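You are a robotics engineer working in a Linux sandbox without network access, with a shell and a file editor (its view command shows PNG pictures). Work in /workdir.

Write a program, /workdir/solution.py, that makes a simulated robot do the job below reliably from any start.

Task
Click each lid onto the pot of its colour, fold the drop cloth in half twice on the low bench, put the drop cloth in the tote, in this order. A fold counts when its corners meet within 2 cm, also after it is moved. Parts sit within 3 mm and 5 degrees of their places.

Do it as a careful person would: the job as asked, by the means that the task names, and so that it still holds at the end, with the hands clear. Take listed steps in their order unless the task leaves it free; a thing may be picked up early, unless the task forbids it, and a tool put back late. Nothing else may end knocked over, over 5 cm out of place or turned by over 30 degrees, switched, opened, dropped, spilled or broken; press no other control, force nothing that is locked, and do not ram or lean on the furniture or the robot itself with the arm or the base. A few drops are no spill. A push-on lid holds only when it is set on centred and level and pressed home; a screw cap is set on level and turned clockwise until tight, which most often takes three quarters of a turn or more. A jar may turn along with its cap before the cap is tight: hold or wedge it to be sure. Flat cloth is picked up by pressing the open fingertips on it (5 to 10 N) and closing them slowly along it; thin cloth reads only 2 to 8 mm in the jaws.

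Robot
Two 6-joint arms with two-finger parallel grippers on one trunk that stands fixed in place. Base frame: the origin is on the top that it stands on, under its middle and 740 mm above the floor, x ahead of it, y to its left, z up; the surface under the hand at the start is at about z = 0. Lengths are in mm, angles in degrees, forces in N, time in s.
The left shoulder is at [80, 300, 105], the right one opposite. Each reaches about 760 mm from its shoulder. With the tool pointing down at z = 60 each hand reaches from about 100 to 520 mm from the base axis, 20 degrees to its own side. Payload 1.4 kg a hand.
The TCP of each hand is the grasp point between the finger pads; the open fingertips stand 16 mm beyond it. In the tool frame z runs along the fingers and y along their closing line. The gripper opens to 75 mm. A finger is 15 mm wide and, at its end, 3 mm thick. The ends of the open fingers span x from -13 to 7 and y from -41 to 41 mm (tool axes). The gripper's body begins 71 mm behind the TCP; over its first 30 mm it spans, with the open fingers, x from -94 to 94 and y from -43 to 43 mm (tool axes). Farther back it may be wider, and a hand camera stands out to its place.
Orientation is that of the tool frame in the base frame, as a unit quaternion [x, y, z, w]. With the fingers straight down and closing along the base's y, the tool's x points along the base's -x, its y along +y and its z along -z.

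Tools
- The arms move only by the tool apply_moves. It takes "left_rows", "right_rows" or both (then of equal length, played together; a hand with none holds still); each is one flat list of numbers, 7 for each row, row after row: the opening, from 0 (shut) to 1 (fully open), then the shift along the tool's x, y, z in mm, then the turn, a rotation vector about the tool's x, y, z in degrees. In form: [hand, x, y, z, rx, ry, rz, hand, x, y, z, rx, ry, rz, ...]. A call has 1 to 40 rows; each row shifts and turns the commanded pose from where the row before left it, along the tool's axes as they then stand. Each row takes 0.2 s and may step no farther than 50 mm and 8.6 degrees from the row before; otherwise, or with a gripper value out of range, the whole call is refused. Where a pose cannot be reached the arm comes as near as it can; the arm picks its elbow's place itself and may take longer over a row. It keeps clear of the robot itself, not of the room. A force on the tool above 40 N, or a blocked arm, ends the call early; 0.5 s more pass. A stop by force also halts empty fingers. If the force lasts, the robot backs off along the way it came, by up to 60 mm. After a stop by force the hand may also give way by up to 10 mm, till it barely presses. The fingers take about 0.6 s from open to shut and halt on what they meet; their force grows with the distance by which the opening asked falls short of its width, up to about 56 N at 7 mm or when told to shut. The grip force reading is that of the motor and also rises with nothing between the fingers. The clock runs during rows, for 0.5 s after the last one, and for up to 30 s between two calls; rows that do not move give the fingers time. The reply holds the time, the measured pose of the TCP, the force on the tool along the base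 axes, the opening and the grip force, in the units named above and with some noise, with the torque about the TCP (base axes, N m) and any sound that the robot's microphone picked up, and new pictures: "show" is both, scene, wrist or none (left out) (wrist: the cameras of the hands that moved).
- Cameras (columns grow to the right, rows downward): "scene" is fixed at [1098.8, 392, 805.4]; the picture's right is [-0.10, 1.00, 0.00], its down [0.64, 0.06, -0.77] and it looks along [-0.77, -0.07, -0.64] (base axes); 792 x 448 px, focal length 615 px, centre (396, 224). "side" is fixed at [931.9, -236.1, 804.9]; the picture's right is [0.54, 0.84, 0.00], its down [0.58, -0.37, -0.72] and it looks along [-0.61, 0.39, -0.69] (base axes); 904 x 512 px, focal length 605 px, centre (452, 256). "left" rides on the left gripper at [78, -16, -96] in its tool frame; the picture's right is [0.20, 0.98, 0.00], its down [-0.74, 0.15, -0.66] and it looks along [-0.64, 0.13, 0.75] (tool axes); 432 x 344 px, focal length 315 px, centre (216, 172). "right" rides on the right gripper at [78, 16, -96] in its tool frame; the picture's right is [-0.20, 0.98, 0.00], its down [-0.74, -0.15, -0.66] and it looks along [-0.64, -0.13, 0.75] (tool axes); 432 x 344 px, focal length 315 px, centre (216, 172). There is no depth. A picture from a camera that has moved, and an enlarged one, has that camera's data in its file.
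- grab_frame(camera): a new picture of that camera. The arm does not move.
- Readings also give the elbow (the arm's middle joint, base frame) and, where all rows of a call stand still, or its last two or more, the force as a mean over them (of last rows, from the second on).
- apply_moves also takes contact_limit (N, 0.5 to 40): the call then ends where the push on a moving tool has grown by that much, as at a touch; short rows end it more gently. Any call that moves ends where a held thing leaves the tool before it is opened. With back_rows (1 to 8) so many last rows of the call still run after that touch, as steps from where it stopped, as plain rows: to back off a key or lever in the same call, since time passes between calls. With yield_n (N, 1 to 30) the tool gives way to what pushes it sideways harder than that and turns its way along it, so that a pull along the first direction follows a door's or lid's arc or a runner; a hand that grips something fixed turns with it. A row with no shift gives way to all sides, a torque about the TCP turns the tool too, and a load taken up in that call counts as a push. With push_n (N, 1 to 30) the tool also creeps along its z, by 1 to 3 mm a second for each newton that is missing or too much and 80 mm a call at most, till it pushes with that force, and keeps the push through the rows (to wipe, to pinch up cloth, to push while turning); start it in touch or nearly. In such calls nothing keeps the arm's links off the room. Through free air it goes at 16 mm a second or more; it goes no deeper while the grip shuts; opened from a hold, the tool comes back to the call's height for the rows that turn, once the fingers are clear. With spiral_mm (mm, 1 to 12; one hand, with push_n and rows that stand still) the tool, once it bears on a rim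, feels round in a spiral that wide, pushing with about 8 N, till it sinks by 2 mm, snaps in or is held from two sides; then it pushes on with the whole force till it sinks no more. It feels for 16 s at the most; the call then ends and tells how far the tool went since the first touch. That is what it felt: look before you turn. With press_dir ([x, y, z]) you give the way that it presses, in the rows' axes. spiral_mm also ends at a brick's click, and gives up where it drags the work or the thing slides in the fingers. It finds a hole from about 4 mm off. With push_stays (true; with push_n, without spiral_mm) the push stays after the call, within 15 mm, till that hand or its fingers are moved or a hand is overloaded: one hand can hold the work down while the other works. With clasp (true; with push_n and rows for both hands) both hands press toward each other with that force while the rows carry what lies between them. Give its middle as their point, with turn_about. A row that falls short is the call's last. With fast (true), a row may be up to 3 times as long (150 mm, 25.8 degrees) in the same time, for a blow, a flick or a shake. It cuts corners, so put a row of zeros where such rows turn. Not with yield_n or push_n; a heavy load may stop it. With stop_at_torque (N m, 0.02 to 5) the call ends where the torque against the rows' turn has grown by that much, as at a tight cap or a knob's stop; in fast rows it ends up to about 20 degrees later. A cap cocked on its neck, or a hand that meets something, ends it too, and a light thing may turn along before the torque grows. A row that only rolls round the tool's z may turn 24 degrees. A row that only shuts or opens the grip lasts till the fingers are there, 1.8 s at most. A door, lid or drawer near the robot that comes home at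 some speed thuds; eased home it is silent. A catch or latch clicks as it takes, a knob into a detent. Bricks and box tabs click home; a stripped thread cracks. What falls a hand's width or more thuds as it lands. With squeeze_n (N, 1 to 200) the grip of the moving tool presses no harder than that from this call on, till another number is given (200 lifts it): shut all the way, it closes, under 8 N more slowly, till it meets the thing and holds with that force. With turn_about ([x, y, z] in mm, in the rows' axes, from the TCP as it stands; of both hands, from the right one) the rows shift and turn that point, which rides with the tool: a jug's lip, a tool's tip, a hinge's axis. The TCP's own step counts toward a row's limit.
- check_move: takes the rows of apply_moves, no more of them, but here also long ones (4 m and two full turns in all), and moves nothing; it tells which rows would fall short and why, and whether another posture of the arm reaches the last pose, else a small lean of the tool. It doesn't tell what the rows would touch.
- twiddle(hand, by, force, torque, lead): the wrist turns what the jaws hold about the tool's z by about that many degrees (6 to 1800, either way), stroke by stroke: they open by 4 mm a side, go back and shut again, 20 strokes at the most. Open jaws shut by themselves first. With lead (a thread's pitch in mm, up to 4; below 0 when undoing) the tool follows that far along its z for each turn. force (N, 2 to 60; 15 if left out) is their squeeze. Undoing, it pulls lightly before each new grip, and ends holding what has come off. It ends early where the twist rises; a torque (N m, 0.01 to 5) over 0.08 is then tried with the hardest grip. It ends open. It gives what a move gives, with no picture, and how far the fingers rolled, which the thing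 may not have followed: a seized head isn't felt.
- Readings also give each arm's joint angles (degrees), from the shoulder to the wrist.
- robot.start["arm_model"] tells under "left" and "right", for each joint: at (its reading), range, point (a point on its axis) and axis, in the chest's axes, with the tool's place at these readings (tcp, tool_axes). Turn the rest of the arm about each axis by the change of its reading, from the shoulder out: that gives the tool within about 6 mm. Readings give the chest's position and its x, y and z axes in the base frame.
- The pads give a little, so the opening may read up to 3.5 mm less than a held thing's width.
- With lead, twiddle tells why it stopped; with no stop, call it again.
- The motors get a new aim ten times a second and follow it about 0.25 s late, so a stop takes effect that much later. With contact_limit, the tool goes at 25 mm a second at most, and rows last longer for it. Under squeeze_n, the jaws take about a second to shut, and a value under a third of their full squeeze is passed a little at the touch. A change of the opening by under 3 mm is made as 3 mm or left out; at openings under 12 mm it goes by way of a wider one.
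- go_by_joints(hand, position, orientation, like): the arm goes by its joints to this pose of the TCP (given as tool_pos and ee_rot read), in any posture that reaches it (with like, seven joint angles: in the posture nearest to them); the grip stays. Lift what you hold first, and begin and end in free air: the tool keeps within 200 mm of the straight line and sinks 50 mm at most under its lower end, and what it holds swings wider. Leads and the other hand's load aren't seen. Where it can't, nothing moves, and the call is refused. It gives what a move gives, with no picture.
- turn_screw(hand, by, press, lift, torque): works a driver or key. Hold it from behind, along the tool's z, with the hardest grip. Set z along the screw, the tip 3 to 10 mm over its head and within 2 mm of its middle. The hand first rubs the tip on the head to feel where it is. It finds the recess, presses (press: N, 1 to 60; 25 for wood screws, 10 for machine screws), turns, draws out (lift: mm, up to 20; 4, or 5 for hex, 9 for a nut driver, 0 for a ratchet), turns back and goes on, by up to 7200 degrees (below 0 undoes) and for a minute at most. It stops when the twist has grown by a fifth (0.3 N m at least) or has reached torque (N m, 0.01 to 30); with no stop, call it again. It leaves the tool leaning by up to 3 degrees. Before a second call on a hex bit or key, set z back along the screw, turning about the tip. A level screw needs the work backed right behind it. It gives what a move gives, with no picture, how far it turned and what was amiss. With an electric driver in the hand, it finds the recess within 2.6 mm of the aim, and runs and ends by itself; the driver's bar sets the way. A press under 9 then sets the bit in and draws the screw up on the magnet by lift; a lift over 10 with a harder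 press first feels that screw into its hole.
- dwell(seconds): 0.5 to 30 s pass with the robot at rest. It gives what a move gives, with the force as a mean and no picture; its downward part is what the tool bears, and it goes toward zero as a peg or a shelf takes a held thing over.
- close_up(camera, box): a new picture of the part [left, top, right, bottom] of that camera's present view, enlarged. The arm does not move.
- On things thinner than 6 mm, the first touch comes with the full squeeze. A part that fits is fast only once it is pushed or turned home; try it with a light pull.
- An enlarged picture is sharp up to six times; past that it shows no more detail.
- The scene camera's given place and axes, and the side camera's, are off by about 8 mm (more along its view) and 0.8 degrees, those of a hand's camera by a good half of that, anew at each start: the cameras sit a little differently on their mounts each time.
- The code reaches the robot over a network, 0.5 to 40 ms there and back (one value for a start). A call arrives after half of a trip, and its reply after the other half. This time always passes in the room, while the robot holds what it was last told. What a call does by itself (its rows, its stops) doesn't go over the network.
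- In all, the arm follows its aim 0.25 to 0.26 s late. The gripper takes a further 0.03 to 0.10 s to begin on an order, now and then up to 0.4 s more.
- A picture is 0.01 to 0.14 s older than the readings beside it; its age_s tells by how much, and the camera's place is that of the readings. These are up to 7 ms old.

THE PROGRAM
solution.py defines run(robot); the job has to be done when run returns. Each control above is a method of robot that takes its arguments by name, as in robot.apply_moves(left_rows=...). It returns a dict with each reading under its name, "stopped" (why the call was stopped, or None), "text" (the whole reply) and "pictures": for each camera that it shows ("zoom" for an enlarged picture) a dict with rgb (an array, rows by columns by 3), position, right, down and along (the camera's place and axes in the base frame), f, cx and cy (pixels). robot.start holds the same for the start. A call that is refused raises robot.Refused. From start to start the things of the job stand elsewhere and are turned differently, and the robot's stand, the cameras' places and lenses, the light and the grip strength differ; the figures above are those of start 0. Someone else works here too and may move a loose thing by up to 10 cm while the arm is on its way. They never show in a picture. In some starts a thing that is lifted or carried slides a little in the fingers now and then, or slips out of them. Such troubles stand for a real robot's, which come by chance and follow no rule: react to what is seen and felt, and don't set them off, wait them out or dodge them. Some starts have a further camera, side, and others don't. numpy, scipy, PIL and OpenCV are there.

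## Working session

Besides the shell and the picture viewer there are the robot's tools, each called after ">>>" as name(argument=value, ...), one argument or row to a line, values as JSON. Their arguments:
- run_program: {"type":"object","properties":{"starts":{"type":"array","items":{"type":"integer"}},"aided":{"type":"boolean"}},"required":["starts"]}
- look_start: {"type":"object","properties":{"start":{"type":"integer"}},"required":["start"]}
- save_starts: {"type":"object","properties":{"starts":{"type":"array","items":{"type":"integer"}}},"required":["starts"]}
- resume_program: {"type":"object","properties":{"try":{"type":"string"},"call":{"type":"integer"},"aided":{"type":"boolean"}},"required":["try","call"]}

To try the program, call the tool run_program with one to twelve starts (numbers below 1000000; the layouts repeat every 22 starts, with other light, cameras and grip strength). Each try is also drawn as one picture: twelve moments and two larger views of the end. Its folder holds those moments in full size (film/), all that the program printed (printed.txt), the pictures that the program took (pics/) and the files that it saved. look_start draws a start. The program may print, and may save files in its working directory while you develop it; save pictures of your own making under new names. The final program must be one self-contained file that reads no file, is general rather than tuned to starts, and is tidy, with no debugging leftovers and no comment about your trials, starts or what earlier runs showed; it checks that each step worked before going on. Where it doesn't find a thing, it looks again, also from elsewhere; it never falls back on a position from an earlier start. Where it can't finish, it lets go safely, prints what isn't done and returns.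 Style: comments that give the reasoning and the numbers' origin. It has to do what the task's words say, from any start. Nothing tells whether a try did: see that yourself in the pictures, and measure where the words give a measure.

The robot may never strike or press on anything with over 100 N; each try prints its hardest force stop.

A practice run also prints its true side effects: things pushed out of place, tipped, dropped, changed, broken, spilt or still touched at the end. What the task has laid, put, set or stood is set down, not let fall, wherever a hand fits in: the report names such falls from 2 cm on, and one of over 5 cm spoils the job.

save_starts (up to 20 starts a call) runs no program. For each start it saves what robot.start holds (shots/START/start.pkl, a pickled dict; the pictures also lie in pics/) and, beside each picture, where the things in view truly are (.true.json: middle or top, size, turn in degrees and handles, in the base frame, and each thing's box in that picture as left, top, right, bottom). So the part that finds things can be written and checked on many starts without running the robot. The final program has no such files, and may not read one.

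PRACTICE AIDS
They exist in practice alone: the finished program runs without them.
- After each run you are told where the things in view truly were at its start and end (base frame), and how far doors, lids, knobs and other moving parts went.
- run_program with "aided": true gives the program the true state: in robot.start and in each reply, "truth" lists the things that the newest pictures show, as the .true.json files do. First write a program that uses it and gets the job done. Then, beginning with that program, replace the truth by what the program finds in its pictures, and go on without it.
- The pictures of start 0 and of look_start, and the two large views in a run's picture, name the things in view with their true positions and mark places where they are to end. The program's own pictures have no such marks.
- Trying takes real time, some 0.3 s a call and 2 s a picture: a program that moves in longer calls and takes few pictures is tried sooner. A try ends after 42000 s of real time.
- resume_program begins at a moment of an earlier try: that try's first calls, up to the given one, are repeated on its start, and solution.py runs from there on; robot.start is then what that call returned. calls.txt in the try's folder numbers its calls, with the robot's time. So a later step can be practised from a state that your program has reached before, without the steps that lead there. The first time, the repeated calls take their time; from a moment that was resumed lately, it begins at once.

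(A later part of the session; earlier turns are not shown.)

```bash
cd /workdir; cat src/d_survey.py
```

```text
# ----------------------------------------------------------------------------
# The survey: finding pots, lids and tote, and calibrating on them
# ----------------------------------------------------------------------------

# Where things may stand: the part of the low bench that an arm can reach.
BENCH_X, BENCH_Y = np.arange(60, 760, 6.0), np.arange(-900, 1000, 6.0)
FINGER_END = np.array([4.7, 1.7, 15.5])  # a finger's outermost point; y from its pad


class Clutter:
    """Stands for whatever has not been found yet; a crumpled cloth is the highest."""

    @staticmethod
    def distance(points):
        return points[..., 2] - 100


class Fingers:
    """The hand as a body in its own picture: it rides on the joints with the camera."""

    def __init__(self, shot):
        self.shot = shot

    @property
    def place(self):
        return self.shot.tcp

    @property
    def axes(self):
        return self.shot.tool

    @property
    def twists(self):
        twists = {unknown: twist.copy() for unknown, twist in self.shot.twists.items()}
        twists[self.shot.arm.errors][:, 12:18] = 0  # the mount moves the camera alone
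        return twists


def sight_fingers(shots):
    """Finds the fingertips, which tie the camera to the hand. Over several pictures only
    the black fingers stay dark."""
    shot = shots[0]
    bright = np.percentile([s.rgb.max(2) for s in shots], 70, axis=0).astype(np.float32)
    points, pixels = [], []
    for side in (-1, 1):
        end = FINGER_END * [1, side, 1] + [0, side * shot.opening / 2, 0]
        root = end - [6, -3 * side, 25]
        guess, behind = shot.pixel(shot.tcp + np.array([end, root]) @ shot.tool.T)
        corner = np.round(guess).astype(int) - 35
        window = cv2.resize(bright[corner[1]:corner[1] + 80, corner[0]:corner[0] + 70], None,
                            fx=4, fy=4)
        dark = window < np.percentile(window, [8, 70]).mean()
        labels = cv2.connectedComponents(dark.astype(np.uint8))[1]
        if dark[-1].any():
            finger = labels == np.bincount(labels[-1][dark[-1]]).argmax()
            inside = (np.argwhere(finger)[:, ::-1] + 0.5) / 4 - 0.5 + corner
            ahead = inside @ unit(guess - behind)
            points.append(end)
            pixels.append(inside[ahead > ahead.max() - 3].mean(0))
    return [Sighting.of_points(shot, Fingers(shot), np.array(points), np.array(pixels), 0.6)
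            ] if points else []


def densest(shots, colours, size):
    """The place on the bench round which the pictures show most of all these colours."""
    x, y = grid(BENCH_X, BENCH_Y)
    places = np.c_[x, y, 0 * x + 30]
    total = 0
    for shot in shots:
        maps = [cv2.GaussianBlur(shot.sample(shot.scores[c], places).reshape(len(BENCH_X), -1) ** 2,
                                 (0, 0), size / 6, borderType=cv2.BORDER_CONSTANT) for c in colours]
        total = total + np.prod(maps, 0) ** (1 / len(colours))
    return at_height(places[total.argmax()], 0)


def square_round(centre, half, step, z):
    x, y = grid(*[np.arange(-half, half + 1, step)] * 2)
    return at_height(centre + np.c_[x, y, x], z)


def quality(sightings):
    """The share of a body's visible outline that lies on an edge of its colour."""
    fitting = visible = 0
    for sighting in sightings:
        tolerance = max(1.2, 1.0 / sighting.shot.mm_per_pixel(sighting.body.place))
        fitting += (np.abs(sighting.misfit()[0]) * sighting.noise < tolerance).sum()
        visible += sighting.visible
    return fitting / max(visible, 20)


def trace(shots, body, known, reach):
    """Fits one body to these pictures, ever more narrowly. Gives the last sightings."""
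    for reach in np.geomspace(reach, 1.5, 4):
        seen = [s for s in (match_outline(shot, body, known, reach) for shot in shots) if s]
        adjust([s for s in seen if s.share > 0.3], [body.pose], 2)
    return seen


def seek(shots, colour, kind, places, known):
    """The likeliest pot or lid of this colour at one of these places, and how sure it is."""
    fit, views = 0.0, 0.0
    for shot in shots:
        taken = shot.hidden.copy()
        for body in known:
            if body.colour == colour:
                parts = body.outline((shot.place - body.place) @ body.axes)
                rim = body.place + np.vstack([part[0] for part in parts]) @ body.axes.T
                pixels = np.clip(shot.pixel(rim), -9000, 9000).astype(np.int32)
                cv2.fillConvexPoly(taken, cv2.convexHull(pixels), 1)
        middles = places + 0.7 * kind.HEIGHT * UP
        free = shot.shows(middles) & (shot.sample(taken, middles) == 0)
        fit, views = fit + free * pattern_fit(shot, colour, kind, places), views + free
    fit /= np.maximum(views, max(1, len(shots) / 3))
    best = None, 0.0
    for _ in range(3):
        place, peak = places[fit.argmax()], fit.max()
        if peak < 0.25:
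            break
        body = kind(colour, place, kind.GIVE)
        sure = quality(trace(shots, body, known, 8))
        best = max(best, (body, sure * min(1, peak + 0.45)), key=lambda pair: pair[1])
        fit[norm(places - place) < 30] = 0
    return best


def seek_tote(shot, around):
    places = square_round(around, 150, 10, 0)
    yaws = np.arange(-90, 90, 6) * DEG
    fits = np.array([pattern_fit(shot, "blue", Tote, places, yaw) for yaw in yaws])
    yaw, place = np.unravel_index(fits.argmax(), fits.shape)
    tote = Tote("blue", places[place], Tote.GIVE, yaws[yaw])
    sightings = lock_on(shot, [tote], [tote.pose], 22)
    share = sightings[0].share if sightings else 0
    return tote, share * min(1, fits.max() + 0.3)


class Surveyor(Mover):
    def __init__(self, robot):
        super().__init__(robot)
        pictures = robot.start["pictures"]
        self.cameras = {name: Unknown(np.repeat([7, 12, 0.6 * DEG], [2, 1, 3]))
                        for name in ("scene", "side") if name in pictures}
        self.wide = {name: FixedShot(pictures[name], errors, ())
                     for name, errors in self.cameras.items()}
        self.mounts = {arm: HandShot(pictures[arm.name], arm, self.other(arm)) for arm in self.arms}
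        self.pots, self.lids, self.capped, self.tote = {}, {}, {}, None
        self.board, self.lid_side = None, np.zeros(3)  # about its middle; from pots to lids
        self.sightings = []

    @property
    def bodies(self):
        return [*self.pots.values(), *self.lids.values(), *self.capped.values(),
                *([self.tote] if self.tote else [])]

    # -- taking pictures ------------------------------------------------------

    def fixed_shots(self, points=None):
        """A picture from each fixed camera, enlarged to these points if any are given."""
        shots = []
        for name, wide in self.wide.items():
            if points is None:
                picture = self.robot.grab_frame(camera=name)["pictures"][name]
            else:
                wide.update()
                pixels = wide.pixel(points)
                low, high = np.maximum(pixels.min(0), 0), np.minimum(pixels.max(0), wide.size)
                if np.any(high - low < 20):
                    continue
                box = [int(v) for v in (*low, *high)]
                picture = self.robot.close_up(camera=name, box=box)["pictures"]["zoom"]
            shots.append(FixedShot(picture, wide.errors, self.arms))
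        return shots

    def hand_shot(self, arm):
        """A row at rest lets the arm settle, and gives picture and readings together."""
        self.take(self.robot.apply_moves(**{arm.name + "_rows": [arm.grip] + [0.0] * 6},
                                         show="wrist"))
        return HandShot(self.reply["pictures"][arm.name], arm, self.other(arm))

    def blocked(self, arm, q, points):
        """The share of the fixed cameras' lines of sight to the points that the arm cuts."""
        centres, radii = arm.bulk(q)
        centres, radii = centres[..., radii > 12, None, :], radii[radii > 12, None]
        cut = []
        for wide in self.wide.values():
            rays = unit(points - wide.place)
            miss = norm(np.cross(centres - wide.place, rays))
            cut.append((miss < radii + 20).any(-2).mean(-1))
        return np.mean(cut, 0)

    def park(self, points, arms=None):
        """Draws the arms in, out of the fixed cameras' way to these points."""
        for arm in arms or self.arms:
            yaws, postures = grid(np.arange(0, 121, 15) * arm.side, np.arange(3))
            bends = np.array([[-32, 12, -10], [-12, -8, -10], [15, -20, -10]])[postures]
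            q = arm.true_angles(np.c_[yaws, bends, 0 * yaws, 0 * yaws] * DEG)
            q = np.vstack([arm.q, q[self.is_free(arm, q)]])
            cost = self.blocked(arm, q, points) + 0.012 * norm(q - arm.q)
            cost += (arm.forward(q)[0][:, 2] < 135) | (q[:, 0] * arm.side < -5 * DEG)
            for k in np.argsort(cost)[:12]:
                if k == 0:
                    break
                path = self.route(arm, q[k])
                if path is not None and self.follow({arm: path}, 260):
                    break

    # -- calibration ----------------------------------------------------------

    def refit(self, rounds=3):
        unknowns = {u: None for s in self.sightings for u in (*s.shot.twists, *s.body.twists)}
        if unknowns:
            adjust(self.sightings, list(unknowns), rounds)

    def align(self, shot, reach, others=()):
        """Lays a new picture on the known things, from up to so many mm off. Gives the
        sightings that fit, and leaves the shot's own pose there."""
        own = shot.play if isinstance(shot, HandShot) else shot.errors
        give, before = own.give, own.value.copy()
        if isinstance(shot, HandShot):
            own.give = np.full(6, max(reach / 25, 0.3) * DEG)
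        if reach > 14:
            scale = min(shot.mm_per_pixel(body.place) for body in self.bodies)
            adjust(rough_shift(shot, self.bodies, min(reach / scale, 75)), [own])
        found = lock_on(shot, self.bodies, [own], min(reach, 14), others)
        own.give = give
        found = [s for s in found if s.share > 0.5]
        if sum(len(s.points) for s in found) < 25:
            own.value[:] = before
            shot.update()
            return []
        return found

    def discover(self, shots, around, span=260):
        """Adds the missing pots and lids that these pictures show."""
        for colour in [colour for colour in HUES if colour not in self.capped]:
            kinds = {kind: known for kind, known in ((Pot, self.pots), (Lid, self.lids))
                     if colour not in known}
            while kinds:
                body, sure = max((seek(shots, colour, kind, square_round(around, span, 5, z),
                                       self.bodies) for kind in kinds for z in kind.LEVELS),
                                 key=lambda pair: pair[1] - 0.002 * abs(pair[0].place[2] - BOARD_TOP)
                                 if pair[0] else 0)
                if sure < 0.6:
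                    break
                kinds.pop(type(body))[colour] = body

    def add_shot(self, shot, reach, around):
        found = self.align(shot, reach) if self.bodies else []
        if found or not self.pots:
            self.discover([shot], around)
            found = [s for s in match_all(shot, self.bodies, 3) if s.share > 0.5]
        self.sightings += found
        self.refit()
        return bool(found)

    def viewpoints(self, arm, targets, count):
        """Postures, as unlike each other as can be, whose camera looks at a target from
        free air. The fingers leave the picture's upper third free."""
        random = np.random.default_rng(len(self.sightings))
        q = random.uniform([-110, -25, -55, -60, -40, -100], [110, 70, 45, -6, 40, 100],
                           (30000, 6)) * DEG
        place, tool = arm.forward(q)
        shot = self.mounts[arm]
        eye = place + tool @ shot.mount[0]
        sight = tool @ (shot.ray(shot.size * [0.5, 0.24]) @ shot.tool)
        chosen = []
        for target in targets:
            way = target - eye
            good = ((unit(way) * sight).sum(1) > np.cos(9 * DEG)) & (place[:, 2] < 300)
            good = np.flatnonzero(good & (way[:, 2] < -0.35 * norm(way)))
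            good = good[np.argsort(norm(way[good]))][:250]
            good = good[self.is_free(arm, q[good], 30)]
            if len(good):
                chosen.append(q[good])
        result = [chosen[0][0]] if chosen else []
        for k in range(1, count if chosen else 0):
            options = chosen[k % len(chosen)]
            apart = norm((options[:, None] - np.array(result)) * [1, 2, 2, 2, 1.5, 0.8]).min(1)
            result.append(options[apart.argmax()])
        return result

    def calibrate(self, arm, board):
        targets = [board + 20 * UP] + ([self.tote.place + 30 * UP] if self.tote else [])
        targets.sort(key=lambda target: norm(target - arm.base))
        targets = [target for target in targets if norm(target - arm.base) < 1200]
        views = self.viewpoints(arm, targets, 10)
        shots = []
        while views:
            # The nearest target first, while the errors are still large; then the shortest way.
            q = views.pop(int(np.argmin([norm(v - arm.q) for v in views])) if shots else 0)
            path = self.route(arm, q)
            if path is None or not self.follow({arm: path}, 260):
                continue
            shot = self.hand_shot(arm)
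            if self.add_shot(shot, 70 if len(shots) < 2 else 35, board):
                shots.append(shot)
        if len(shots) < 4:
            raise Trouble(f"the {arm.name} hand's camera finds too little to calibrate on")
        self.sightings += sight_fingers(shots)
        arm.blur = 2.0

    def rematch(self, shots):
        """Matches the pictures anew, now that they fit together."""
        self.sightings = [s for s in self.sightings
                          if isinstance(s.body, Fingers) or s.shot not in shots]
        for shot in shots:
            self.sightings += [s for s in match_all(shot, self.bodies, 3) if s.share > 0.5]
        self.refit()

    def find_lids(self, shots):
        """One picture cannot tell a lid's height, so they are sought again in all together."""
        self.sightings = [s for s in self.sightings if s.body not in self.lids.values()]
        self.lids = {}
        near = sorted(shots, key=lambda shot: shot.mm_per_pixel(self.board))
        self.discover([shot for shot in near if shot.shows(self.board, -150)][:10], self.board, 320)
        self.rematch(shots)
        for lid in self.lids.values():
            lid.settle()
        self.rematch(shots)
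        self.things = self.bodies

    def find_tote(self, around):
        """Whether the fixed cameras show the tote about there."""
        shots = self.fixed_shots(box_corners(around + 30 * UP, [280, 260, 30]))
        found, sure = max((seek_tote(shot, around) for shot in shots), key=lambda pair: pair[1],
                          default=(None, 0))
        if sure > 0.5:
            self.things = [thing for thing in self.things if thing is not self.tote] + [found]
            self.tote = found
            for shot in shots:
                for reach in (20, 10, 4):
                    seen = match_all(shot, [found], reach)
                    adjust(self.sightings + seen, [found.pose, *self.cameras.values()], 2)
                self.sightings += seen
        note('tote', sure, found and found.place)
        return sure > 0.5

    def survey(self):
        self.things = [Clutter]
        x, y = grid(np.arange(200, 651, 75), np.arange(-600, 851, 75))
        self.park(np.c_[x, y, 0 * x])
        shots = self.fixed_shots()
        board = densest(shots, ("red", "yellow", "green"), 110)
        tote = densest(shots, ("blue",), 90)
        self.park(np.vstack([square_round(board, 160, 40, 20), square_round(tote, 150, 100, 30)]))

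        shots = self.fixed_shots(box_corners(board + 30 * UP, [260, 220, 30]))
        for shot in sorted(shots, key=lambda s: s.mm_per_pixel(board) / s.axes[2, 2] ** 2):
            self.add_shot(shot, 45, board)
        if self.pots:
            board = at_height(np.mean([body.place for body in self.bodies], 0), 0)
        self.board = board
        self.find_tote(tote)
        for arm in sorted(self.arms, key=lambda arm: norm(arm.base - board)):
            self.calibrate(arm, board)
            self.park(square_round(board, 160, 40, 20), [arm])
        self.find_lids(list({s.shot: None for s in self.sightings}))
        if self.pots and self.lids:
            self.lid_side = unit(np.median([lid.place for lid in self.lids.values()], 0)
                                 - np.mean([pot.place for pot in self.pots.values()], 0))

    @property
    def board_pose(self):
        """The board's middle and yaw. The pots stand in a row along it, 36 mm off its middle,
        and the lids lie on the other side."""
        places = at_height([pot.place for pot in self.pots.values()] or [self.board], 0)
        if len(places) < len(HUES):
            return self.board, 0.0
        row = np.linalg.svd(places - places.mean(0))[2][0]
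        across = np.cross(UP, row)
        return places.mean(0) + 36 * np.sign(across @ self.lid_side) * across, heading(row)

    def look_again(self, arm):
        """Finds pots and loose lids anew, with the fixed cameras and from four sides with
        this arm's. What the older pictures told of the cameras and arms is kept."""
        self.things = [Clutter]
        self.park(square_round(self.board, 200, 40, 20))
        shots = self.fixed_shots(box_corners(self.board + 30 * UP, [320, 280, 30]))
        for q in self.viewpoints(arm, [self.board], 4):
            path = self.route(arm, q)
            if path is not None and self.follow({arm: path}, 260):
                shots.append(self.hand_shot(arm))
        self.pots = {}  # the old ones stay in the old pictures; the board may have shifted since
        for colour, lid in self.capped.items():
            self.capped[colour] = Lid(colour, lid.place, [20, 20, 1, DEG, DEG, 1e-4])
            trace(shots, self.capped[colour], [], 12)
        self.find_lids(shots)
```

```bash
cd /workdir; for f in lab_turn lab_drag lab_way lab_stow lab_pinch lab_flip; do echo "--- $f"; cat exp/$f.py | cut -c1-220; done | head -190; for d in runs/0[4-8]*; do [ -f $d/solution.py ] && echo -n "${d##*/}:$(sed -n '/^def main/,$p' $d/solution.py | grep -o "load([^)]*)" | head -1 | sed 's/load(robot,//; s/Stower,//; s/Folder,//') "; done
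```

```text
--- lab_turn
def trial(m,arm,ks,corner,inner,outer,tilt,force=7,high=11,sweep=0):
    w=along(corner.inward);R=turn(2,corner.inward);opening=inner-outer
    opts=[]
    for s in (-1,1):
        c,t=m.strain_at_bench(arm,corner.place+70*w,corner.inward+s*np.pi/2,spread=0,opening=opening);opts.append((c[0],s,t[0]))
    c,s,tool=min(opts,key=lambda o:o[0])
    tool=from_rotvec(np.cross(w,UP)*tilt*DEG)@tool
    m.set_jaws({arm:41},2)
    m.among(m.drapes(25),lambda:m.travel(arm,arm.for_tip(corner.place+15*w+42*UP,tool)))
    seen=m.chart(m.hand_shot(arm),corner.place,80,.75).stack(corner,40) or corner
    w=along(seen.inward);place=seen.place+(inner+outer)/2*w+2*UP*(outer>0)
    m.set_jaws({arm:opening},2);out=[(truth_corners(m)[list(ks)]-seen.place)@R]
    def rec(tag,ref=None,s=1):
        keep(m,m.hand_shot(arm),'%d/%d %s'%(inner,outer,tag));out.append((truth_corners(m)[list(ks)]-(arm.tip if ref is None else ref))@R*[s,1,1])
    m.squeeze_on(arm,place,tool,force);o=arm.opening;rec('shut');start=at_height(arm.tip,0)
    m.carry({arm:[start+25*w+45*UP,start+70*w+60*UP]},speed=80);rec('up')
    end=start+150*w+high*UP
    m.carry({arm:[start+125*w+30*UP,end+2*UP]},speed=60,rest=1);m.settle(arm,end,2,3);rec('placed');tip=at_height(arm.tip,0)
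    m.set_jaws({arm:24},2)
    if sweep: m.carry({arm:[arm.tip+sweep*w]},speed=40)
    m.carry({arm:[arm.tip+45*UP]},speed=80);m.set_jaws({arm:45});rec('rel',tip)
    m.carry({arm:[at_height(arm.tip,110)]})
    note('LAB',ks,(inner,outer,tilt,force,high,sweep),'o',o,*[str(x.round().astype(int).tolist()).replace(',','') for x in out])
def lab(robot,*ps):
    m=load(robot,'061_start4',Stower,'once');m.take(robot.start)
    m.among(m.drapes(50),lambda:m.park(m.lower[m.far].place[None],[m.far]))
    for ks,arm,p in zip(((1,2),(0,3)),(m.far,m.near),ps): trial(m,m.near,ks,m.lower[arm],*p)
--- lab_drag
def spread(m):
    c=truth_corners(m);d=c[:,None]-c;return 'MAX %.0f xy %.0f'%(norm(d).max(),norm(d[...,:2]).max())
def drag(m,arm,stops,yaws=None,speed=90):
    tail,tip=arm.tip+170*along(yaw_of(arm.pose[1])-arm.hold.yaw),arm.tip
    for k,stop in enumerate(stops):
        for tip in np.linspace(tip,stop,10): tail=tip+170*unit(at_height(tail-tip,0))
        yaw=heading(tail-tip)+arm.hold.yaw if yaws is None else yaws[k]*DEG
        q=m.upright(arm,tip,yaw,arm.q);path=through([arm.q,q],12)
        m.follow({arm:path},speed,rest=1);see(m,'s%d'%k);note(spread(m),'tip',tip,'yaw %.0f want %.0f'%(yaw_of(arm.pose[1])/DEG,wrap(yaw)/DEG),'clear %.0f'%m.clearance(arm,path,touch=30).min())
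def finish(m,arm):
    m.lift_off([arm]);m.follow({arm:joint_line(arm.q,m.upright(arm,at_height(arm.tip,130),yaw_of(arm.pose[1]),arm.q))})
    m.among(m.drapes(50),lambda:m.park(m.tote.place[None],[arm]));see(m,'end');note(spread(m))
def setup(robot,run='062_start4'):
    m=load(robot,run,Stower,'twice');m.take(robot.start)
    frame,width=m.frame_of(m.lower);note(frame.origin,frame.yaw/DEG,width,frame.side)
    u=m.tote.axes[:,0]*np.sign(m.tote.axes[0,0]);v=np.cross(UP,u)
    m.among(m.drapes(50),lambda:m.park(frame(0)[None],[m.right]))
    return m,frame,width,lambda p,q,z:at_height(m.tote.place,z)+p*u+q*v
def wide(m,a,c,inset,opening,yaw=0,force=8,tilt=0):
    p=Pinch(inset,opening,inset,yaw*DEG,tilt*DEG);tool,chart=m.approach(a,c,p,spread=10,both_ways=True)
    tool=from_rotvec(np.cross(along(c.inward),UP)*p.tilt)@tool
    m.squeeze_on(a,p.place(c)+3*UP,tool,force);a.hold=Hold(a,c,p);keep(m,m.hand_shot(a),'shut');see(m,'shut');note(spread(m),'o',a.opening)
def iron(m,a,shift,opening=70,force=5):
    m.dip(a,a.tip[2]-6);rest=a.aim;m.bear(a,-force*UP,rest)
    step=np.r_[np.linalg.solve(a.jacobian(a.q,a.tip)[:,:3],shift),0,0,0];t=np.linspace(0,1,9)[1:]
    m.send({a:a.aim+t[:,None]*step},{a:t*opening/JAW});m.bear(a,0*UP,rest+step,2);a.hold=None
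    keep(m,m.hand_shot(a),'ironed');note(spread(m))
    m.follow({a:a.inverse(*pose_line(a.pose,(a.pose[0]+80*UP,a.pose[1]),12))},80)
    m.among(m.drapes(50),lambda:m.park(m.tote.place[None],[a]));see(m,'end');note(spread(m))
--- lab_way
def variant(robot,way,speed=90,whole=False):
    m=load(robot,'062_start4',Stower,'twice');m.take(robot.start);a=m.left
    globals()['WAY_BY_FOLD_END']=way
    m.among(m.drapes(50),lambda:m.park(m.lower[m.far].place[None],[m.right]))
    corner,pinch,stops=m.plan_stow(m.lower);corner=m.take_stack(a,corner,pinch,layered=True,spread=20)
    P=m.plan_drag(a,stops,corner.inward);ax=m.tote.axes
    def rep():
        m.robot.grab_frame(camera='scene');c=(truth_corners(m)-m.tote.place)@ax;note(spread(m),'V',c[0],'others',(c[[3,1,2]]-c[0]).round().tolist())
    rep()
    for k in range(1,len(P)):
        m.follow({a:through(P if whole else P[k-1:k+1],12)},speed,rest=1);rep()
        if whole: break
    finish(m,a)
--- lab_stow
def main(robot):
    m=load(robot,'052_start4',Folder,'twice');m.take(robot.start);side=m.side;a=m.near
    corner=Corner(V(307,279,1),side.yaw-135*DEG)
    cross(m,a,corner,50,18,5,22,10);keep(m,m.hand_shot(a),'shut');see(m,'shut')
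    u=along(15*DEG);v=along(105*DEG);T=lambda p,q,z:at_height(m.tote.place,z)+p*u+q*v
    y0=yaw_of(a.wish)/DEG;note('yaw',y0)
    def wish(y,l): return {a:tool_axes((y0+y)*DEG,l*DEG)}
    m.carry({a:[V(315,280,25)]},speed=50);keep(m,m.hand_shot(a),'up');see(m,'0')
    m.carry({a:[V(340,330,35),V(400,400,60)]},wish(-10,10),speed=70);see(m,'1')
    m.carry({a:[T(40,-150,85),T(55,-70,90)]},wish(-20,15),speed=70);see(m,'2')
    m.carry({a:[T(50,20,70),T(20,70,55)]},wish(5,20),speed=70);see(m,'3')
    m.carry({a:[T(-40,85,35),T(-100,72,14)]},wish(30,15),speed=70,rest=1);see(m,'4')
    m.let_go([a])
    m.set_jaws({a:JAW})
    for p,d in ((m.tote.place*[1,1,0],380),(T(-110,80,0),220)):
        s=m.look_at(a,p,heading(p-a.base),m.drapes(70),d)
        if s: keep(m,s,'look')
    see(m,'end');save(m,'in')
--- lab_pinch
def V(*a): return np.array(a,float)
def truth_corners(m): return np.array([t for t in m.robot.truth if t['name']=='drop cloth'][0]['own_corners'])
def see(m,text):
    if not m.robot.truth: return note('##',text,'t=%.0f'%m.reply['clock'])
    t=[]
    for s in m.fixed_shots():
        keep(m,s,text);t=[t for t in m.robot.truth if t['name']=='drop cloth'] or t
    if not t: note('##',text,'not in view');return
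    c=np.array(t[0]['own_corners'])
    note('##',text,'t=%.0f'%m.reply['clock'],c.astype(int).tolist(),'sides',norm(c-np.roll(c,-1,0)).astype(int),[(a.name[0],int(norm(c-a.tip).argmin()),int(norm(c-a.tip).min()),a.opening,'F' if a.hold.fit else 'N' if a.h
def main(robot):
    m=load(robot,'044_start4',Folder,'short');m.take(robot.start)
    for a in m.arms: a.low[2]=-57*DEG
    far,near=m.far,m.near
    frame=m.plan_fold(SHORT, m.span_of(SHORT), LONG, m.strain_at_side)
    lower=m.double_over(frame,SHORT,LONG)
    frame=m.frame_of({a:c.place for a,c in lower.items()})
    m.carry_edge(frame,346,305,[(90,50),(130,13)],speed=80,rest=2)
    see(m,'held')
    m.let_go(m.arms,45)
    for a in m.arms: keep(m,m.hand_shot(a),'rel')
    see(m,'released')
    m.carry({a:[at_height(a.tip,110)] for a in m.arms})
    m.among(m.drapes(50),lambda:m.park(frame(0)[None],[far]))
    m.lower=lower;save(m,'lab')
    arm=near
    for inset,ahead,drop in [(18,0,4),(18,12,4),(26,0,4),(26,14,4),(18,0,14),(26,0,14),(18,12,14),(26,14,14)]:
      for k,c0 in ((1,lower[far]),(0,lower[near])):
        try:
            c=Corner(truth_corners(m)[k],c0.inward)
            tool,chart=m.approach(arm,c,inset,spread=30)
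            cs=[x for x in chart.corners(c.place,30,c.inward,32*DEG) if x.flat]
            true=truth_corners(m)[k]
            if cs: c=cs[0];off=c.place-at_height(true,1)
            else: off=np.zeros(3)
            R=turn(2,c.inward);place=c.place+inset*along(c.inward);out=[]
            def rec(tag,ref=None):
                keep(m,m.hand_shot(arm),'%d/%d/%d/%d %s'%(k,inset,ahead,drop,tag));out.append((truth_corners(m)[k]+off-(arm.tip if ref is None else ref))@R)
            m.squeeze_on(arm,place,tool,ahead=ahead*along(c.inward));moved=(arm.tip-place)@R;o=arm.opening
            rec('shut')
            m.carry({arm:[place+20*along(c.inward)+60*UP]});rec('up')
            back=c0.place+inset*along(c0.inward)+drop*UP
            m.carry({arm:[back+12*UP,back+2*UP]},speed=60,rest=1);m.settle(arm,back,2,3)
            tip=arm.tip;m.let_go([arm],45);rec('rel',at_height(tip,0))
            note('LAB c%d inset %d ahead %d drop %d flat %d o %.1f moved'%(k,inset,ahead,drop,bool(cs),o),moved,'shut/up/rel',*out)
        except Trouble as t: note('TROUBLE',t)
--- lab_flip
def inspect(m,places):
    m.among(m.drapes(50),lambda:m.park(np.array(places),[m.far]))
    m.set_jaws({m.near:JAW})
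    for p in places:
        s=m.look_at(m.near,p,heading(p-m.near.base),m.drapes(50),220)
        if s: keep(m,s,'look')
def scoop(m,arm,corner,inset,tool):
    place=corner.place+inset*along(corner.inward)
    m.set_jaws({arm:2*inset+20},2)
    m.among(m.drapes(25),lambda:m.travel(arm,arm.for_tip(place+42*UP,tool)))
    keep(m,m.hand_shot(arm),'above')
    m.pinch(arm,corner,tool,inset);keep(m,m.hand_shot(arm),'shut')
def main(robot):
    m=load(robot,'049_start4',Folder,'once');m.take(robot.start)
    lower=m.lower;far,near=m.far,m.near
    frame=m.frame_of({arm:c.place for arm,c in lower.items()})
    L=norm(lower[far].place-lower[near].place)
    m.among(m.drapes(50),lambda:m.park(frame(0)[None],[far]))
    side=m.side_of(frame);x=side(0,190)-side(0)
    pair=Corner(V(222,78,1),m.inward(near,side))
    scoop(m,near,pair,INSET,tool_axes(pair.inward,38*DEG))
    bend=m.take_stack(far,Corner(side(0),m.inward(far,side)),INSET-2,fence=x)
    c=along(side.yaw);start={a:at_height(a.tip,0) for a in m.arms}
    def go(stops,short=0,**k): m.carry({a:[start[a]+(s-short*(a is far))*c+z*UP for s,z in stops] for a in (far,near)},**k)
    go([(0,50),(-30,175)],speed=100,wishes={near:tool_axes(50*DEG,10*DEG)});see(m,'dragged')
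    t=truth_corners(m);target=t[t[:,2].argsort()[0]]
    end=(target-start[near])@c;fold=end-L/2;note('end',end)
    wishes={near:tool_axes(YAW*DEG,-40*DEG,-10*DEG),far:tool_axes(81*DEG,50*DEG)}
    go([(fold+10,L/2-35),(end-75,62)],short=SHORT_FAR,speed=100,wishes=wishes);see(m,'over')
    go([(end-SHORT_BY,HIGH)],short=SHORT_FAR,speed=60,rest=1);see(m,'placed')
    for a in m.arms: keep(m,m.hand_shot(a),'placed');note('tip',a.name,a.tip,side.measure(a.tip))
    m.set_jaws({a:45 for a in m.arms},2);m.wait(near,2);see(m,'opened')
    for a in m.arms: keep(m,m.hand_shot(a),'opened');a.hold=None
    m.carry({a:[a.tip+35*c+12*UP,at_height(a.tip+40*c,120)] for a in m.arms},speed=70)
    inspect(m,[side(end,220),side(end,10)])
    m.among(m.drapes(50),lambda:m.park(np.array([side(end,0),side(end,220),side(fold,0),side(fold,220)])))
    see(m,'folded');note([side.measure(p) for p in truth_corners(m)])
    m.side=side;save(m,'twice')
040_start0: 040_start1: 040_start15: 040_start17: 040_start19: 040_start26: 040_start33: 040_start5: 041_start0: 041_start1: 041_start15: 041_start17: 041_start19: 041_start26: 041_start33: 041_start5: 042_start0: 042_start1: 042_start13: 042_start14: 042_start15: 042_start17: 042_start19: 042_start2: 042_start26: 042_start33: 042_start5: 042_start9: 043_start0: 043_start1: 043_start13: 043_start14: 043_start15: 043_start19: 043_start2: 043_start26: 043_start5: 043_start9: 044_start0: 044_start1: 044_start13: 044_start19: 044_start2: 044_start4: 044_start6: 044_start7: 045_start4:'044_start4','short') 046_start4:'044_start4','short') 047_start4:'044_start4','short') 048_start4:'044_start4','short') 049_start4:'044_start4','short') 050_start4:'049_start4','once') 051_start4:'049_start4','once') 052_start4:'049_start4','once') 053_start4:'049_start4','once')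 054_start4:'052_start4','twice') 055_start4:'052_start4','twice') 056_start4:'052_start4','twice') 057_start4:'052_start4','twice') 058_start4:'049_start4','once') 059_start4:'049_start4','once') 060_start4:'052_start4','twice') 061_start4:'044_start4','short') 062_start4:'061_start4','over') 063_start4:'062_start4','twice') 064_start4: 065_start4: 066_start4: 067_start4: 068_start4: 069_start4: 070_start4: 071_start4: 072_start4:'062_start4','twice') 073_start4: 074_start4: 075_start4: 076_start4: 077_start4: 078_start4: 079_start0: 079_start16: 079_start17: 079_start2: 079_start20: 079_start8: 080_start16: 080_start4: 080_start8: 081_start4: 082_start4: 083_start4:'061_start4','once') 084_start0: 084_start1: 084_start10: 084_start12: 084_start13: 084_start14: 084_start19: 084_start3: 084_start6: 084_start7: 085_start0: 085_start1: 085_start10: 085_start12: 085_start13: 085_start14: 085_start15: 085_start19: 085_start3: 085_start5: 085_start6: 085_start7: 
```

```bash
cd /workdir; for n in 054 055 056 057 060 063 064 065 066 067 068 069 070 071 073 074 075; do d=runs/${n}_start4; echo "--- $n"; sed -n '/^def main/,$p' $d/solution.py | cut -c1-210 | head -9; grep -E "MAX|LAB|## (shut|end)" $d/notes.txt | sed -E "s/sides \[[^]]*\]//; s/, /,/g; s/  +/ /g; s/ yaw .*//" | cut -c1-190; done 2>&1 | head -230
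```

```text
--- 054
def main(robot):
    m=load(robot,'052_start4',Folder,'twice');m.take(robot.start);side=m.side
    for p,inward in ((side(212,10),side.yaw+135*DEG),(side(215,243),side.yaw-135*DEG)):
        s=snap(m,p,heading(p-m.near.base),'look')
        c=m.chart(s,p,90,.75).stack(Corner(p,inward),30) or Corner(p,inward)
        sweep(m,c,Z)
        snap(m,p,heading(p-m.near.base),'after')
    m.among(m.drapes(50),lambda:m.park(np.array([side(215,0),side(215,220),side(50,0),side(50,220)])))
    see(m,'swept');note([side.measure(p) for p in truth_corners(m)])
--- 055
def main(robot):
    m=load(robot,'052_start4',Folder,'twice');m.take(robot.start);side=m.side
    try: m.stow(Corner(side(215,243),side.yaw-135*DEG))
    except Trouble as t: note('trouble',t)
    a=m.near
    m.set_jaws({a:JAW})
    for k in (-40,40):
        s=m.look_at(a,m.tote.place*[1,1,0],heading(m.tote.place-a.base)+k*DEG,m.drapes(70),330)
        if s: keep(m,s,'look')
32: ## end t=999 [[438,678,10],[318,524,26],[331,644,12],[518,503,1]] []
--- 056
def main(robot):
    m=load(robot,'052_start4',Folder,'twice');m.take(robot.start);side=m.side
    try: m.stow(Corner(V(307,279,1),side.yaw-135*DEG))
    except Trouble as t: note('trouble',t)
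    a=m.near
    m.set_jaws({a:JAW})
    for k in (-40,40):
        s=m.look_at(a,m.tote.place*[1,1,0],heading(m.tote.place-a.base)+k*DEG,m.drapes(70),330)
        if s: keep(m,s,'look')
11: ## shut t=969 [[316,276,16],[325,250,39],[318,282,18],[321,267,22]] [('l',3,23,4.1,'r')]
33: ## end t=998 [[311,496,10],[311,525,48],[292,502,35],[317,504,23]] []
--- 057
def main(robot):
    m=load(robot,'052_start4',Folder,'twice');m.take(robot.start);side=m.side;a=m.near
    corner=Corner(V(530,188,1),side.yaw+135*DEG)
    tool,chart=m.approach(a,corner,29,both_ways=True)
    note(chart.stack(corner,30))
    m.pinch(a,corner,tool,26);keep(m,m.hand_shot(a),'shut');see(m,'shut')
    u=along(15*DEG);v=along(105*DEG);T=lambda p,q,z:at_height(m.tote.place,z)+p*u+q*v
    def wish(y,l): return {a:tool_axes(y*DEG,l*DEG)}
    m.carry({a:[V(540,215,20),V(530,290,25)]},wish(50,10),speed=70);see(m,'1')
13: ## shut t=972 [[324,281,1],[318,267,14],[333,294,12],[328,272,2]] [('l',3,187,3.7,'r')]
37: ## end t=998 [[310,649,5],[313,643,15],[301,693,9],[307,650,5]] []
--- 060
def main(robot):
    m=load(robot,'052_start4',Folder,'twice');m.take(robot.start);side=m.side;a=m.near
    corner=Corner(V(307,279,1),side.yaw-135*DEG)
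    cross(m,a,corner,50,18,5,22,10);keep(m,m.hand_shot(a),'shut');see(m,'shut')
    u=along(15*DEG);v=along(105*DEG);T=lambda p,q,z:at_height(m.tote.place,z)+p*u+q*v
    y0=yaw_of(a.wish)/DEG;note('yaw',y0)
    def wish(y,l): return {a:tool_axes((y0+y)*DEG,l*DEG)}
    m.carry({a:[V(315,280,25)]},speed=50);keep(m,m.hand_shot(a),'up');see(m,'0')
    m.carry({a:[V(340,330,35),V(400,400,60)]},wish(-10,10),speed=70);see(m,'1')
12: ## shut t=966 [[307,276,1],[329,247,23],[322,244,34],[323,245,4]] []
37: ## end t=996 [[449,486,1],[270,651,17],[263,671,27],[272,660,5]] []
--- 063
def main(robot):
    m=load(robot,'062_start4',Stower,'twice');m.take(robot.start)
    m.stow(m.lower,170)
--- 064
def main(robot):
    m,frame,width,T=setup(robot);a=m.left
    m.take_stack(a,m.lower[m.right],scoop(26),spread=20,both_ways=True);see(m,'shut');note(spread(m))
    drag(m,a,[V(535,250,20),V(480,370,40),T(-40,-140,88),T(-30,-20,80),T(20,60,55),T(115,75,20)])
    finish(m,a)
12: ## shut t=1152 [[312,292,4],[315,296,10],[321,280,15],[312,295,1]] [('l',2,200,2.4,'r')]
12: MAX 22 xy 17
15: MAX 22 xy 17 tip [535. 250. 20.]
18: MAX 21 xy 16 tip [480. 370. 40.]
21: MAX 20 xy 16 tip [393.7 455.1 88. ]
24: MAX 27 xy 16 tip [373.1 573.7 80. ]
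27: MAX 20 xy 19 tip [401.2 663.8 55. ]
30: MAX 20 xy 20 tip [489.3 702.3 20. ]
36: ## end t=1173 [[292,617,5],[290,621,9],[294,609,15],[288,601,5]] []
36: MAX 20 xy 20
--- 065
def main(robot): lab(robot,(40,15,0),(34,9,0))
20: LAB (1,2) (40,15,0,7,11,0) o 1.40 [[12 4 6] [2 2 2]] [[-1 0 -1] [-15 -2 -2]] [[-14 11 -6] [-87 -6 -55]] [[-13 10 -5] [-172 -9 -5]] [[-4 7 26] [-172 -9 7]]
41: LAB (0,3) (34,9,0,7,11,0) o 0.00 [[7 -7 8] [5 -5 0]] [[1 0 1] [-13 4 1]] [[-87 18 -57] [-82 23 -60]] [[-168 34 -6] [-163 39 -9]] [[-168 34 4] [-163 39 1]]
--- 066
def main(robot):
    m,frame,width,T=setup(robot);a=m.left
    c=Corner(V(514,172,1),m.lower[m.right].inward+5*DEG);p=scoop(29)
    tool,chart=m.approach(a,c,p,spread=20,both_ways=True);m.close_on(a,c,p,tool);keep(m,m.hand_shot(a),'shut');see(m,'shut');note(spread(m))
    drag(m,a,[V(535,250,20),V(480,370,40),T(-40,-140,88),T(-30,-20,80),T(20,60,55),T(115,75,20)])
    finish(m,a)
12: ## shut t=1152 [[329,292,3],[328,298,13],[333,283,15],[330,295,1]] [('l',2,184,2.4,'r')]
12: MAX 19 xy 16
15: MAX 15 xy 11 tip [535. 250. 20.]
18: MAX 64 xy 64 tip [480. 370. 40.]
21: MAX 109 xy 109 tip [393.7 455.1 88. ]
24: MAX 159 xy 159 tip [373.1 573.7 80. ]
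27: MAX 212 xy 209 tip [401.2 663.8 55. ]
30: MAX 205 xy 203 tip [489.3 702.3 20. ]
36: ## end t=1182 [[342,367,1],[488,502,37],[473,498,22],[345,360,6]] []
36: MAX 204 xy 202
--- 067
def main(robot):
    m,frame,width,T=setup(robot);a=m.left
    wide(m,a,Corner(V(514,172,1),m.lower[m.right].inward+5*DEG),54,70)
    drag(m,a,[V(505,240,20),V(470,370,40),T(-40,-140,88),T(-30,-20,80),T(20,55,55),T(100,60,20)])
    iron(m,a,0*UP,60)
13: ## shut t=1153 [[324,290,3],[317,298,14],[324,283,15],[325,293,1]] [('l',2,179,3.1,'r')]
13: MAX 17 xy 17 o 3.10
16: MAX 18 xy 16 tip [505. 240. 20.]
19: MAX 38 xy 38 tip [470. 370. 40.]
22: MAX 57 xy 57 tip [393.7 455.1 88. ]
25: MAX 99 xy 99 tip [373.1 573.7 80. ]
28: MAX 153 xy 144 tip [402.5 658.9 55. ]
31: MAX 192 xy 191 tip [478.6 684. 20. ]
36: MAX 197 xy 197
--- 068
def main(robot):
    m,frame,width,T=setup(robot);a=m.left
    c=Corner(V(309,294,1),285*DEG)
    wide(m,a,c,55,72,-90)
    drag(m,a,[V(335,290,20),V(400,380,40),T(50,-140,88),T(45,-20,80),T(0,50,55),T(-70,45,20)])
    iron(m,a,-30*along(yaw_of(a.pose[1])-a.hold.yaw),60)
12: ## shut t=1151 [[316,265,2],[308,276,5],[318,252,4],[317,268,1]] [('l',2,4,3.4,'r')]
12: MAX 26 xy 26 o 3.40
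15: MAX 49 xy 45 tip [335. 290. 20.]
18: MAX 112 xy 111 tip [400. 380. 40.]
21: MAX 218 xy 209 tip [480.8 477.9 88. ]
24: MAX 235 xy 228 tip [445.6 592.7 80. ]
27: MAX 241 xy 239 tip [384.4 649.1 55. ]
30: MAX 213 xy 213 tip [317.9 626.5 20. ]
35: MAX 245 xy 245
39: ## end t=1175 [[325,468,1],[262,687,5],[283,679,7],[318,449,1]] []
39: MAX 245 xy 244
--- 069
def main(robot):
    m,frame,width,T=setup(robot);a=m.left
    note('tote',m.tote.place,heading(m.tote.axes[:,0])/DEG,spread(m))
    c=Corner(frame(-170),frame.yaw+np.pi/4)
    c=m.take_stack(a,c,scoop(20),spread=20,both_ways=True);see(m,'scooped');note(spread(m),'o',a.opening,'yaw',yaw_of(a.pose[1])/DEG)
    y0=yaw_of(a.pose[1])/DEG;d=along(118*DEG);p=at_height(a.tip,0)
    stops=[p+40*d+60*UP,p+150*d+130*UP,p+300*d+170*UP,T(-80,-150,170),T(-45,-30,110),T(20,55,65),T(115,75,20)]
    drag(m,a,stops,[y0,y0,y0,y0-10,y0-30,y0-50,y0-70]);finish(m,a)
1: tote [397. 600.7 0. ] 14.64 MAX 18 xy 18
13: MAX 19 xy 19 o 2.00
16: MAX 19 xy 19 tip [410.4 79.6 60. ]
19: MAX 19 xy 18 tip [358.8 176.7 130. ]
22: MAX 18 xy 17 tip [288.4 309.1 170. ]
25: MAX 23 xy 23 tip [357.6 435.3 170. ]
28: MAX 17 xy 17 tip [361.1 560.3 110. ]
31: MAX 50 xy 23 tip [402.5 658.9 65. ]
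--- 070
def main(robot):
    m,frame,width,T=setup(robot);a=m.left
    c=Corner(frame(-170),frame.yaw+np.pi/4)
    c=m.take_stack(a,c,scoop(20),spread=20,both_ways=True);note(spread(m),'o',a.opening,'yaw',yaw_of(a.pose[1])/DEG)
    y0=yaw_of(a.pose[1])/DEG;d=along(118*DEG);p=at_height(a.tip,0)
    def go(stops,yaw=None,speed=120):
        m.carry({a:stops},None if yaw is None else {a:tool_axes(yaw*DEG)},speed=speed,rest=3);see(m,'g');note(spread(m),'tip',a.tip,'yaw %.0f'%(yaw_of(a.pose[1])/DEG))
    go([p+30*d+80*UP,p+120*d+220*UP,p+200*d+300*UP])
    go([p+260*d+400*UP])
11: MAX 19 xy 19 o 2.00
14: MAX 56 xy 54 tip [331.5 220.1 298.3]
17: MAX 59 xy 59 tip [306. 272.1 401.2]
20: MAX 63 xy 63 tip [327.1 522.7 392.2]
23: MAX 62 xy 61 tip [322.6 523.3 301.7]
26: MAX 67 xy 67 tip [382. 586.8 257.6]
29: MAX 71 xy 71 tip [442.7 658.2 163. ]
32: MAX 71 xy 71 tip [478.1 685.9 70. ]
35: MAX 72 xy 72 tip [485.8 696.2 25. ]
42: ## end t=1186 [[380,616,5],[355,637,5],[363,633,6],[407,587,5]] []
42: MAX 72 xy 72
--- 071
def main(robot):
    m,frame,width,T=setup(robot);a=m.left
    c=Corner(frame(-170),frame.yaw+np.pi/4)
    c=m.take_stack(a,c,nip(3,-1),layered=True,spread=20);see(m,'nipped');note(spread(m),'o',a.opening,'yaw',yaw_of(a.pose[1])/DEG)
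    drag(m,a,[V(480,5,25),V(540,20,40),V(590,100,60)]);finish(m,a)
--- 073
def main(robot):
    m,frame,width,T=setup(robot)
    lower=m.draw_in(m.lower);see(m,'slid');note(spread(m))
    note(m.stow(lower));note(spread(m))
9: MAX 19 xy 18
51: MAX 27 xy 27
--- 074
def main(robot):
    m,frame,width,T=setup(robot);a=m.left
    mid=frame(-85,120);C=frame(-170);pull=heading(T(0,0,0)-T(-60,-333,0))
    angle=wrap(pull-heading(C-mid));note('angle',angle/DEG)
    twist(m,a,mid,T(-60,-333,0),angle+8*DEG)
    c=Corner(T(-60,-333,0)+145*along(pull),pull+np.pi+10*DEG)
    m.among(m.drapes(50),lambda:m.park(c.place[None],[a]));see(m,'twisted')
    cstow(m,c,WAY_BY_CENTRE,T)
7: MAX 20 xy 19
10: MAX 23 xy 22
--- 075
def main(robot):
    m,frame,width,T=setup(robot);a=m.left
    mid=frame(-85,120);C=frame(-170);pull=heading(T(0,0,0)-T(-60,-333,0))
    angle=wrap(pull-heading(C-mid));note('angle',angle/DEG)
    twist(m,a,mid,T(-70,-320,0),angle+18*DEG,-14)
    m.among(m.drapes(50),lambda:m.park(mid[None],[a]));see(m,'twisted')
    t=[t for t in m.robot.truth if t['name']=='drop cloth'][0];mid=at_height(np.array(t['centre']),0);v=truth_corners(m).mean(0)
    c=Corner(2*mid-v,heading(v-mid)+10*DEG)
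    cstow(m,c,WAY_BY_CENTRE,T)
7: MAX 18 xy 17
10: MAX 19 xy 18
26: MAX 19 xy 18
29: MAX 19 xy 15
32: MAX 16 xy 15
35: MAX 28 xy 11
38: MAX 21 xy 18
41: MAX 21 xy 18
47: ## end t=1195 [[339,515,6],[339,503,10],[352,504,17],[340,511,5]] []
47: MAX 20 xy 17
```

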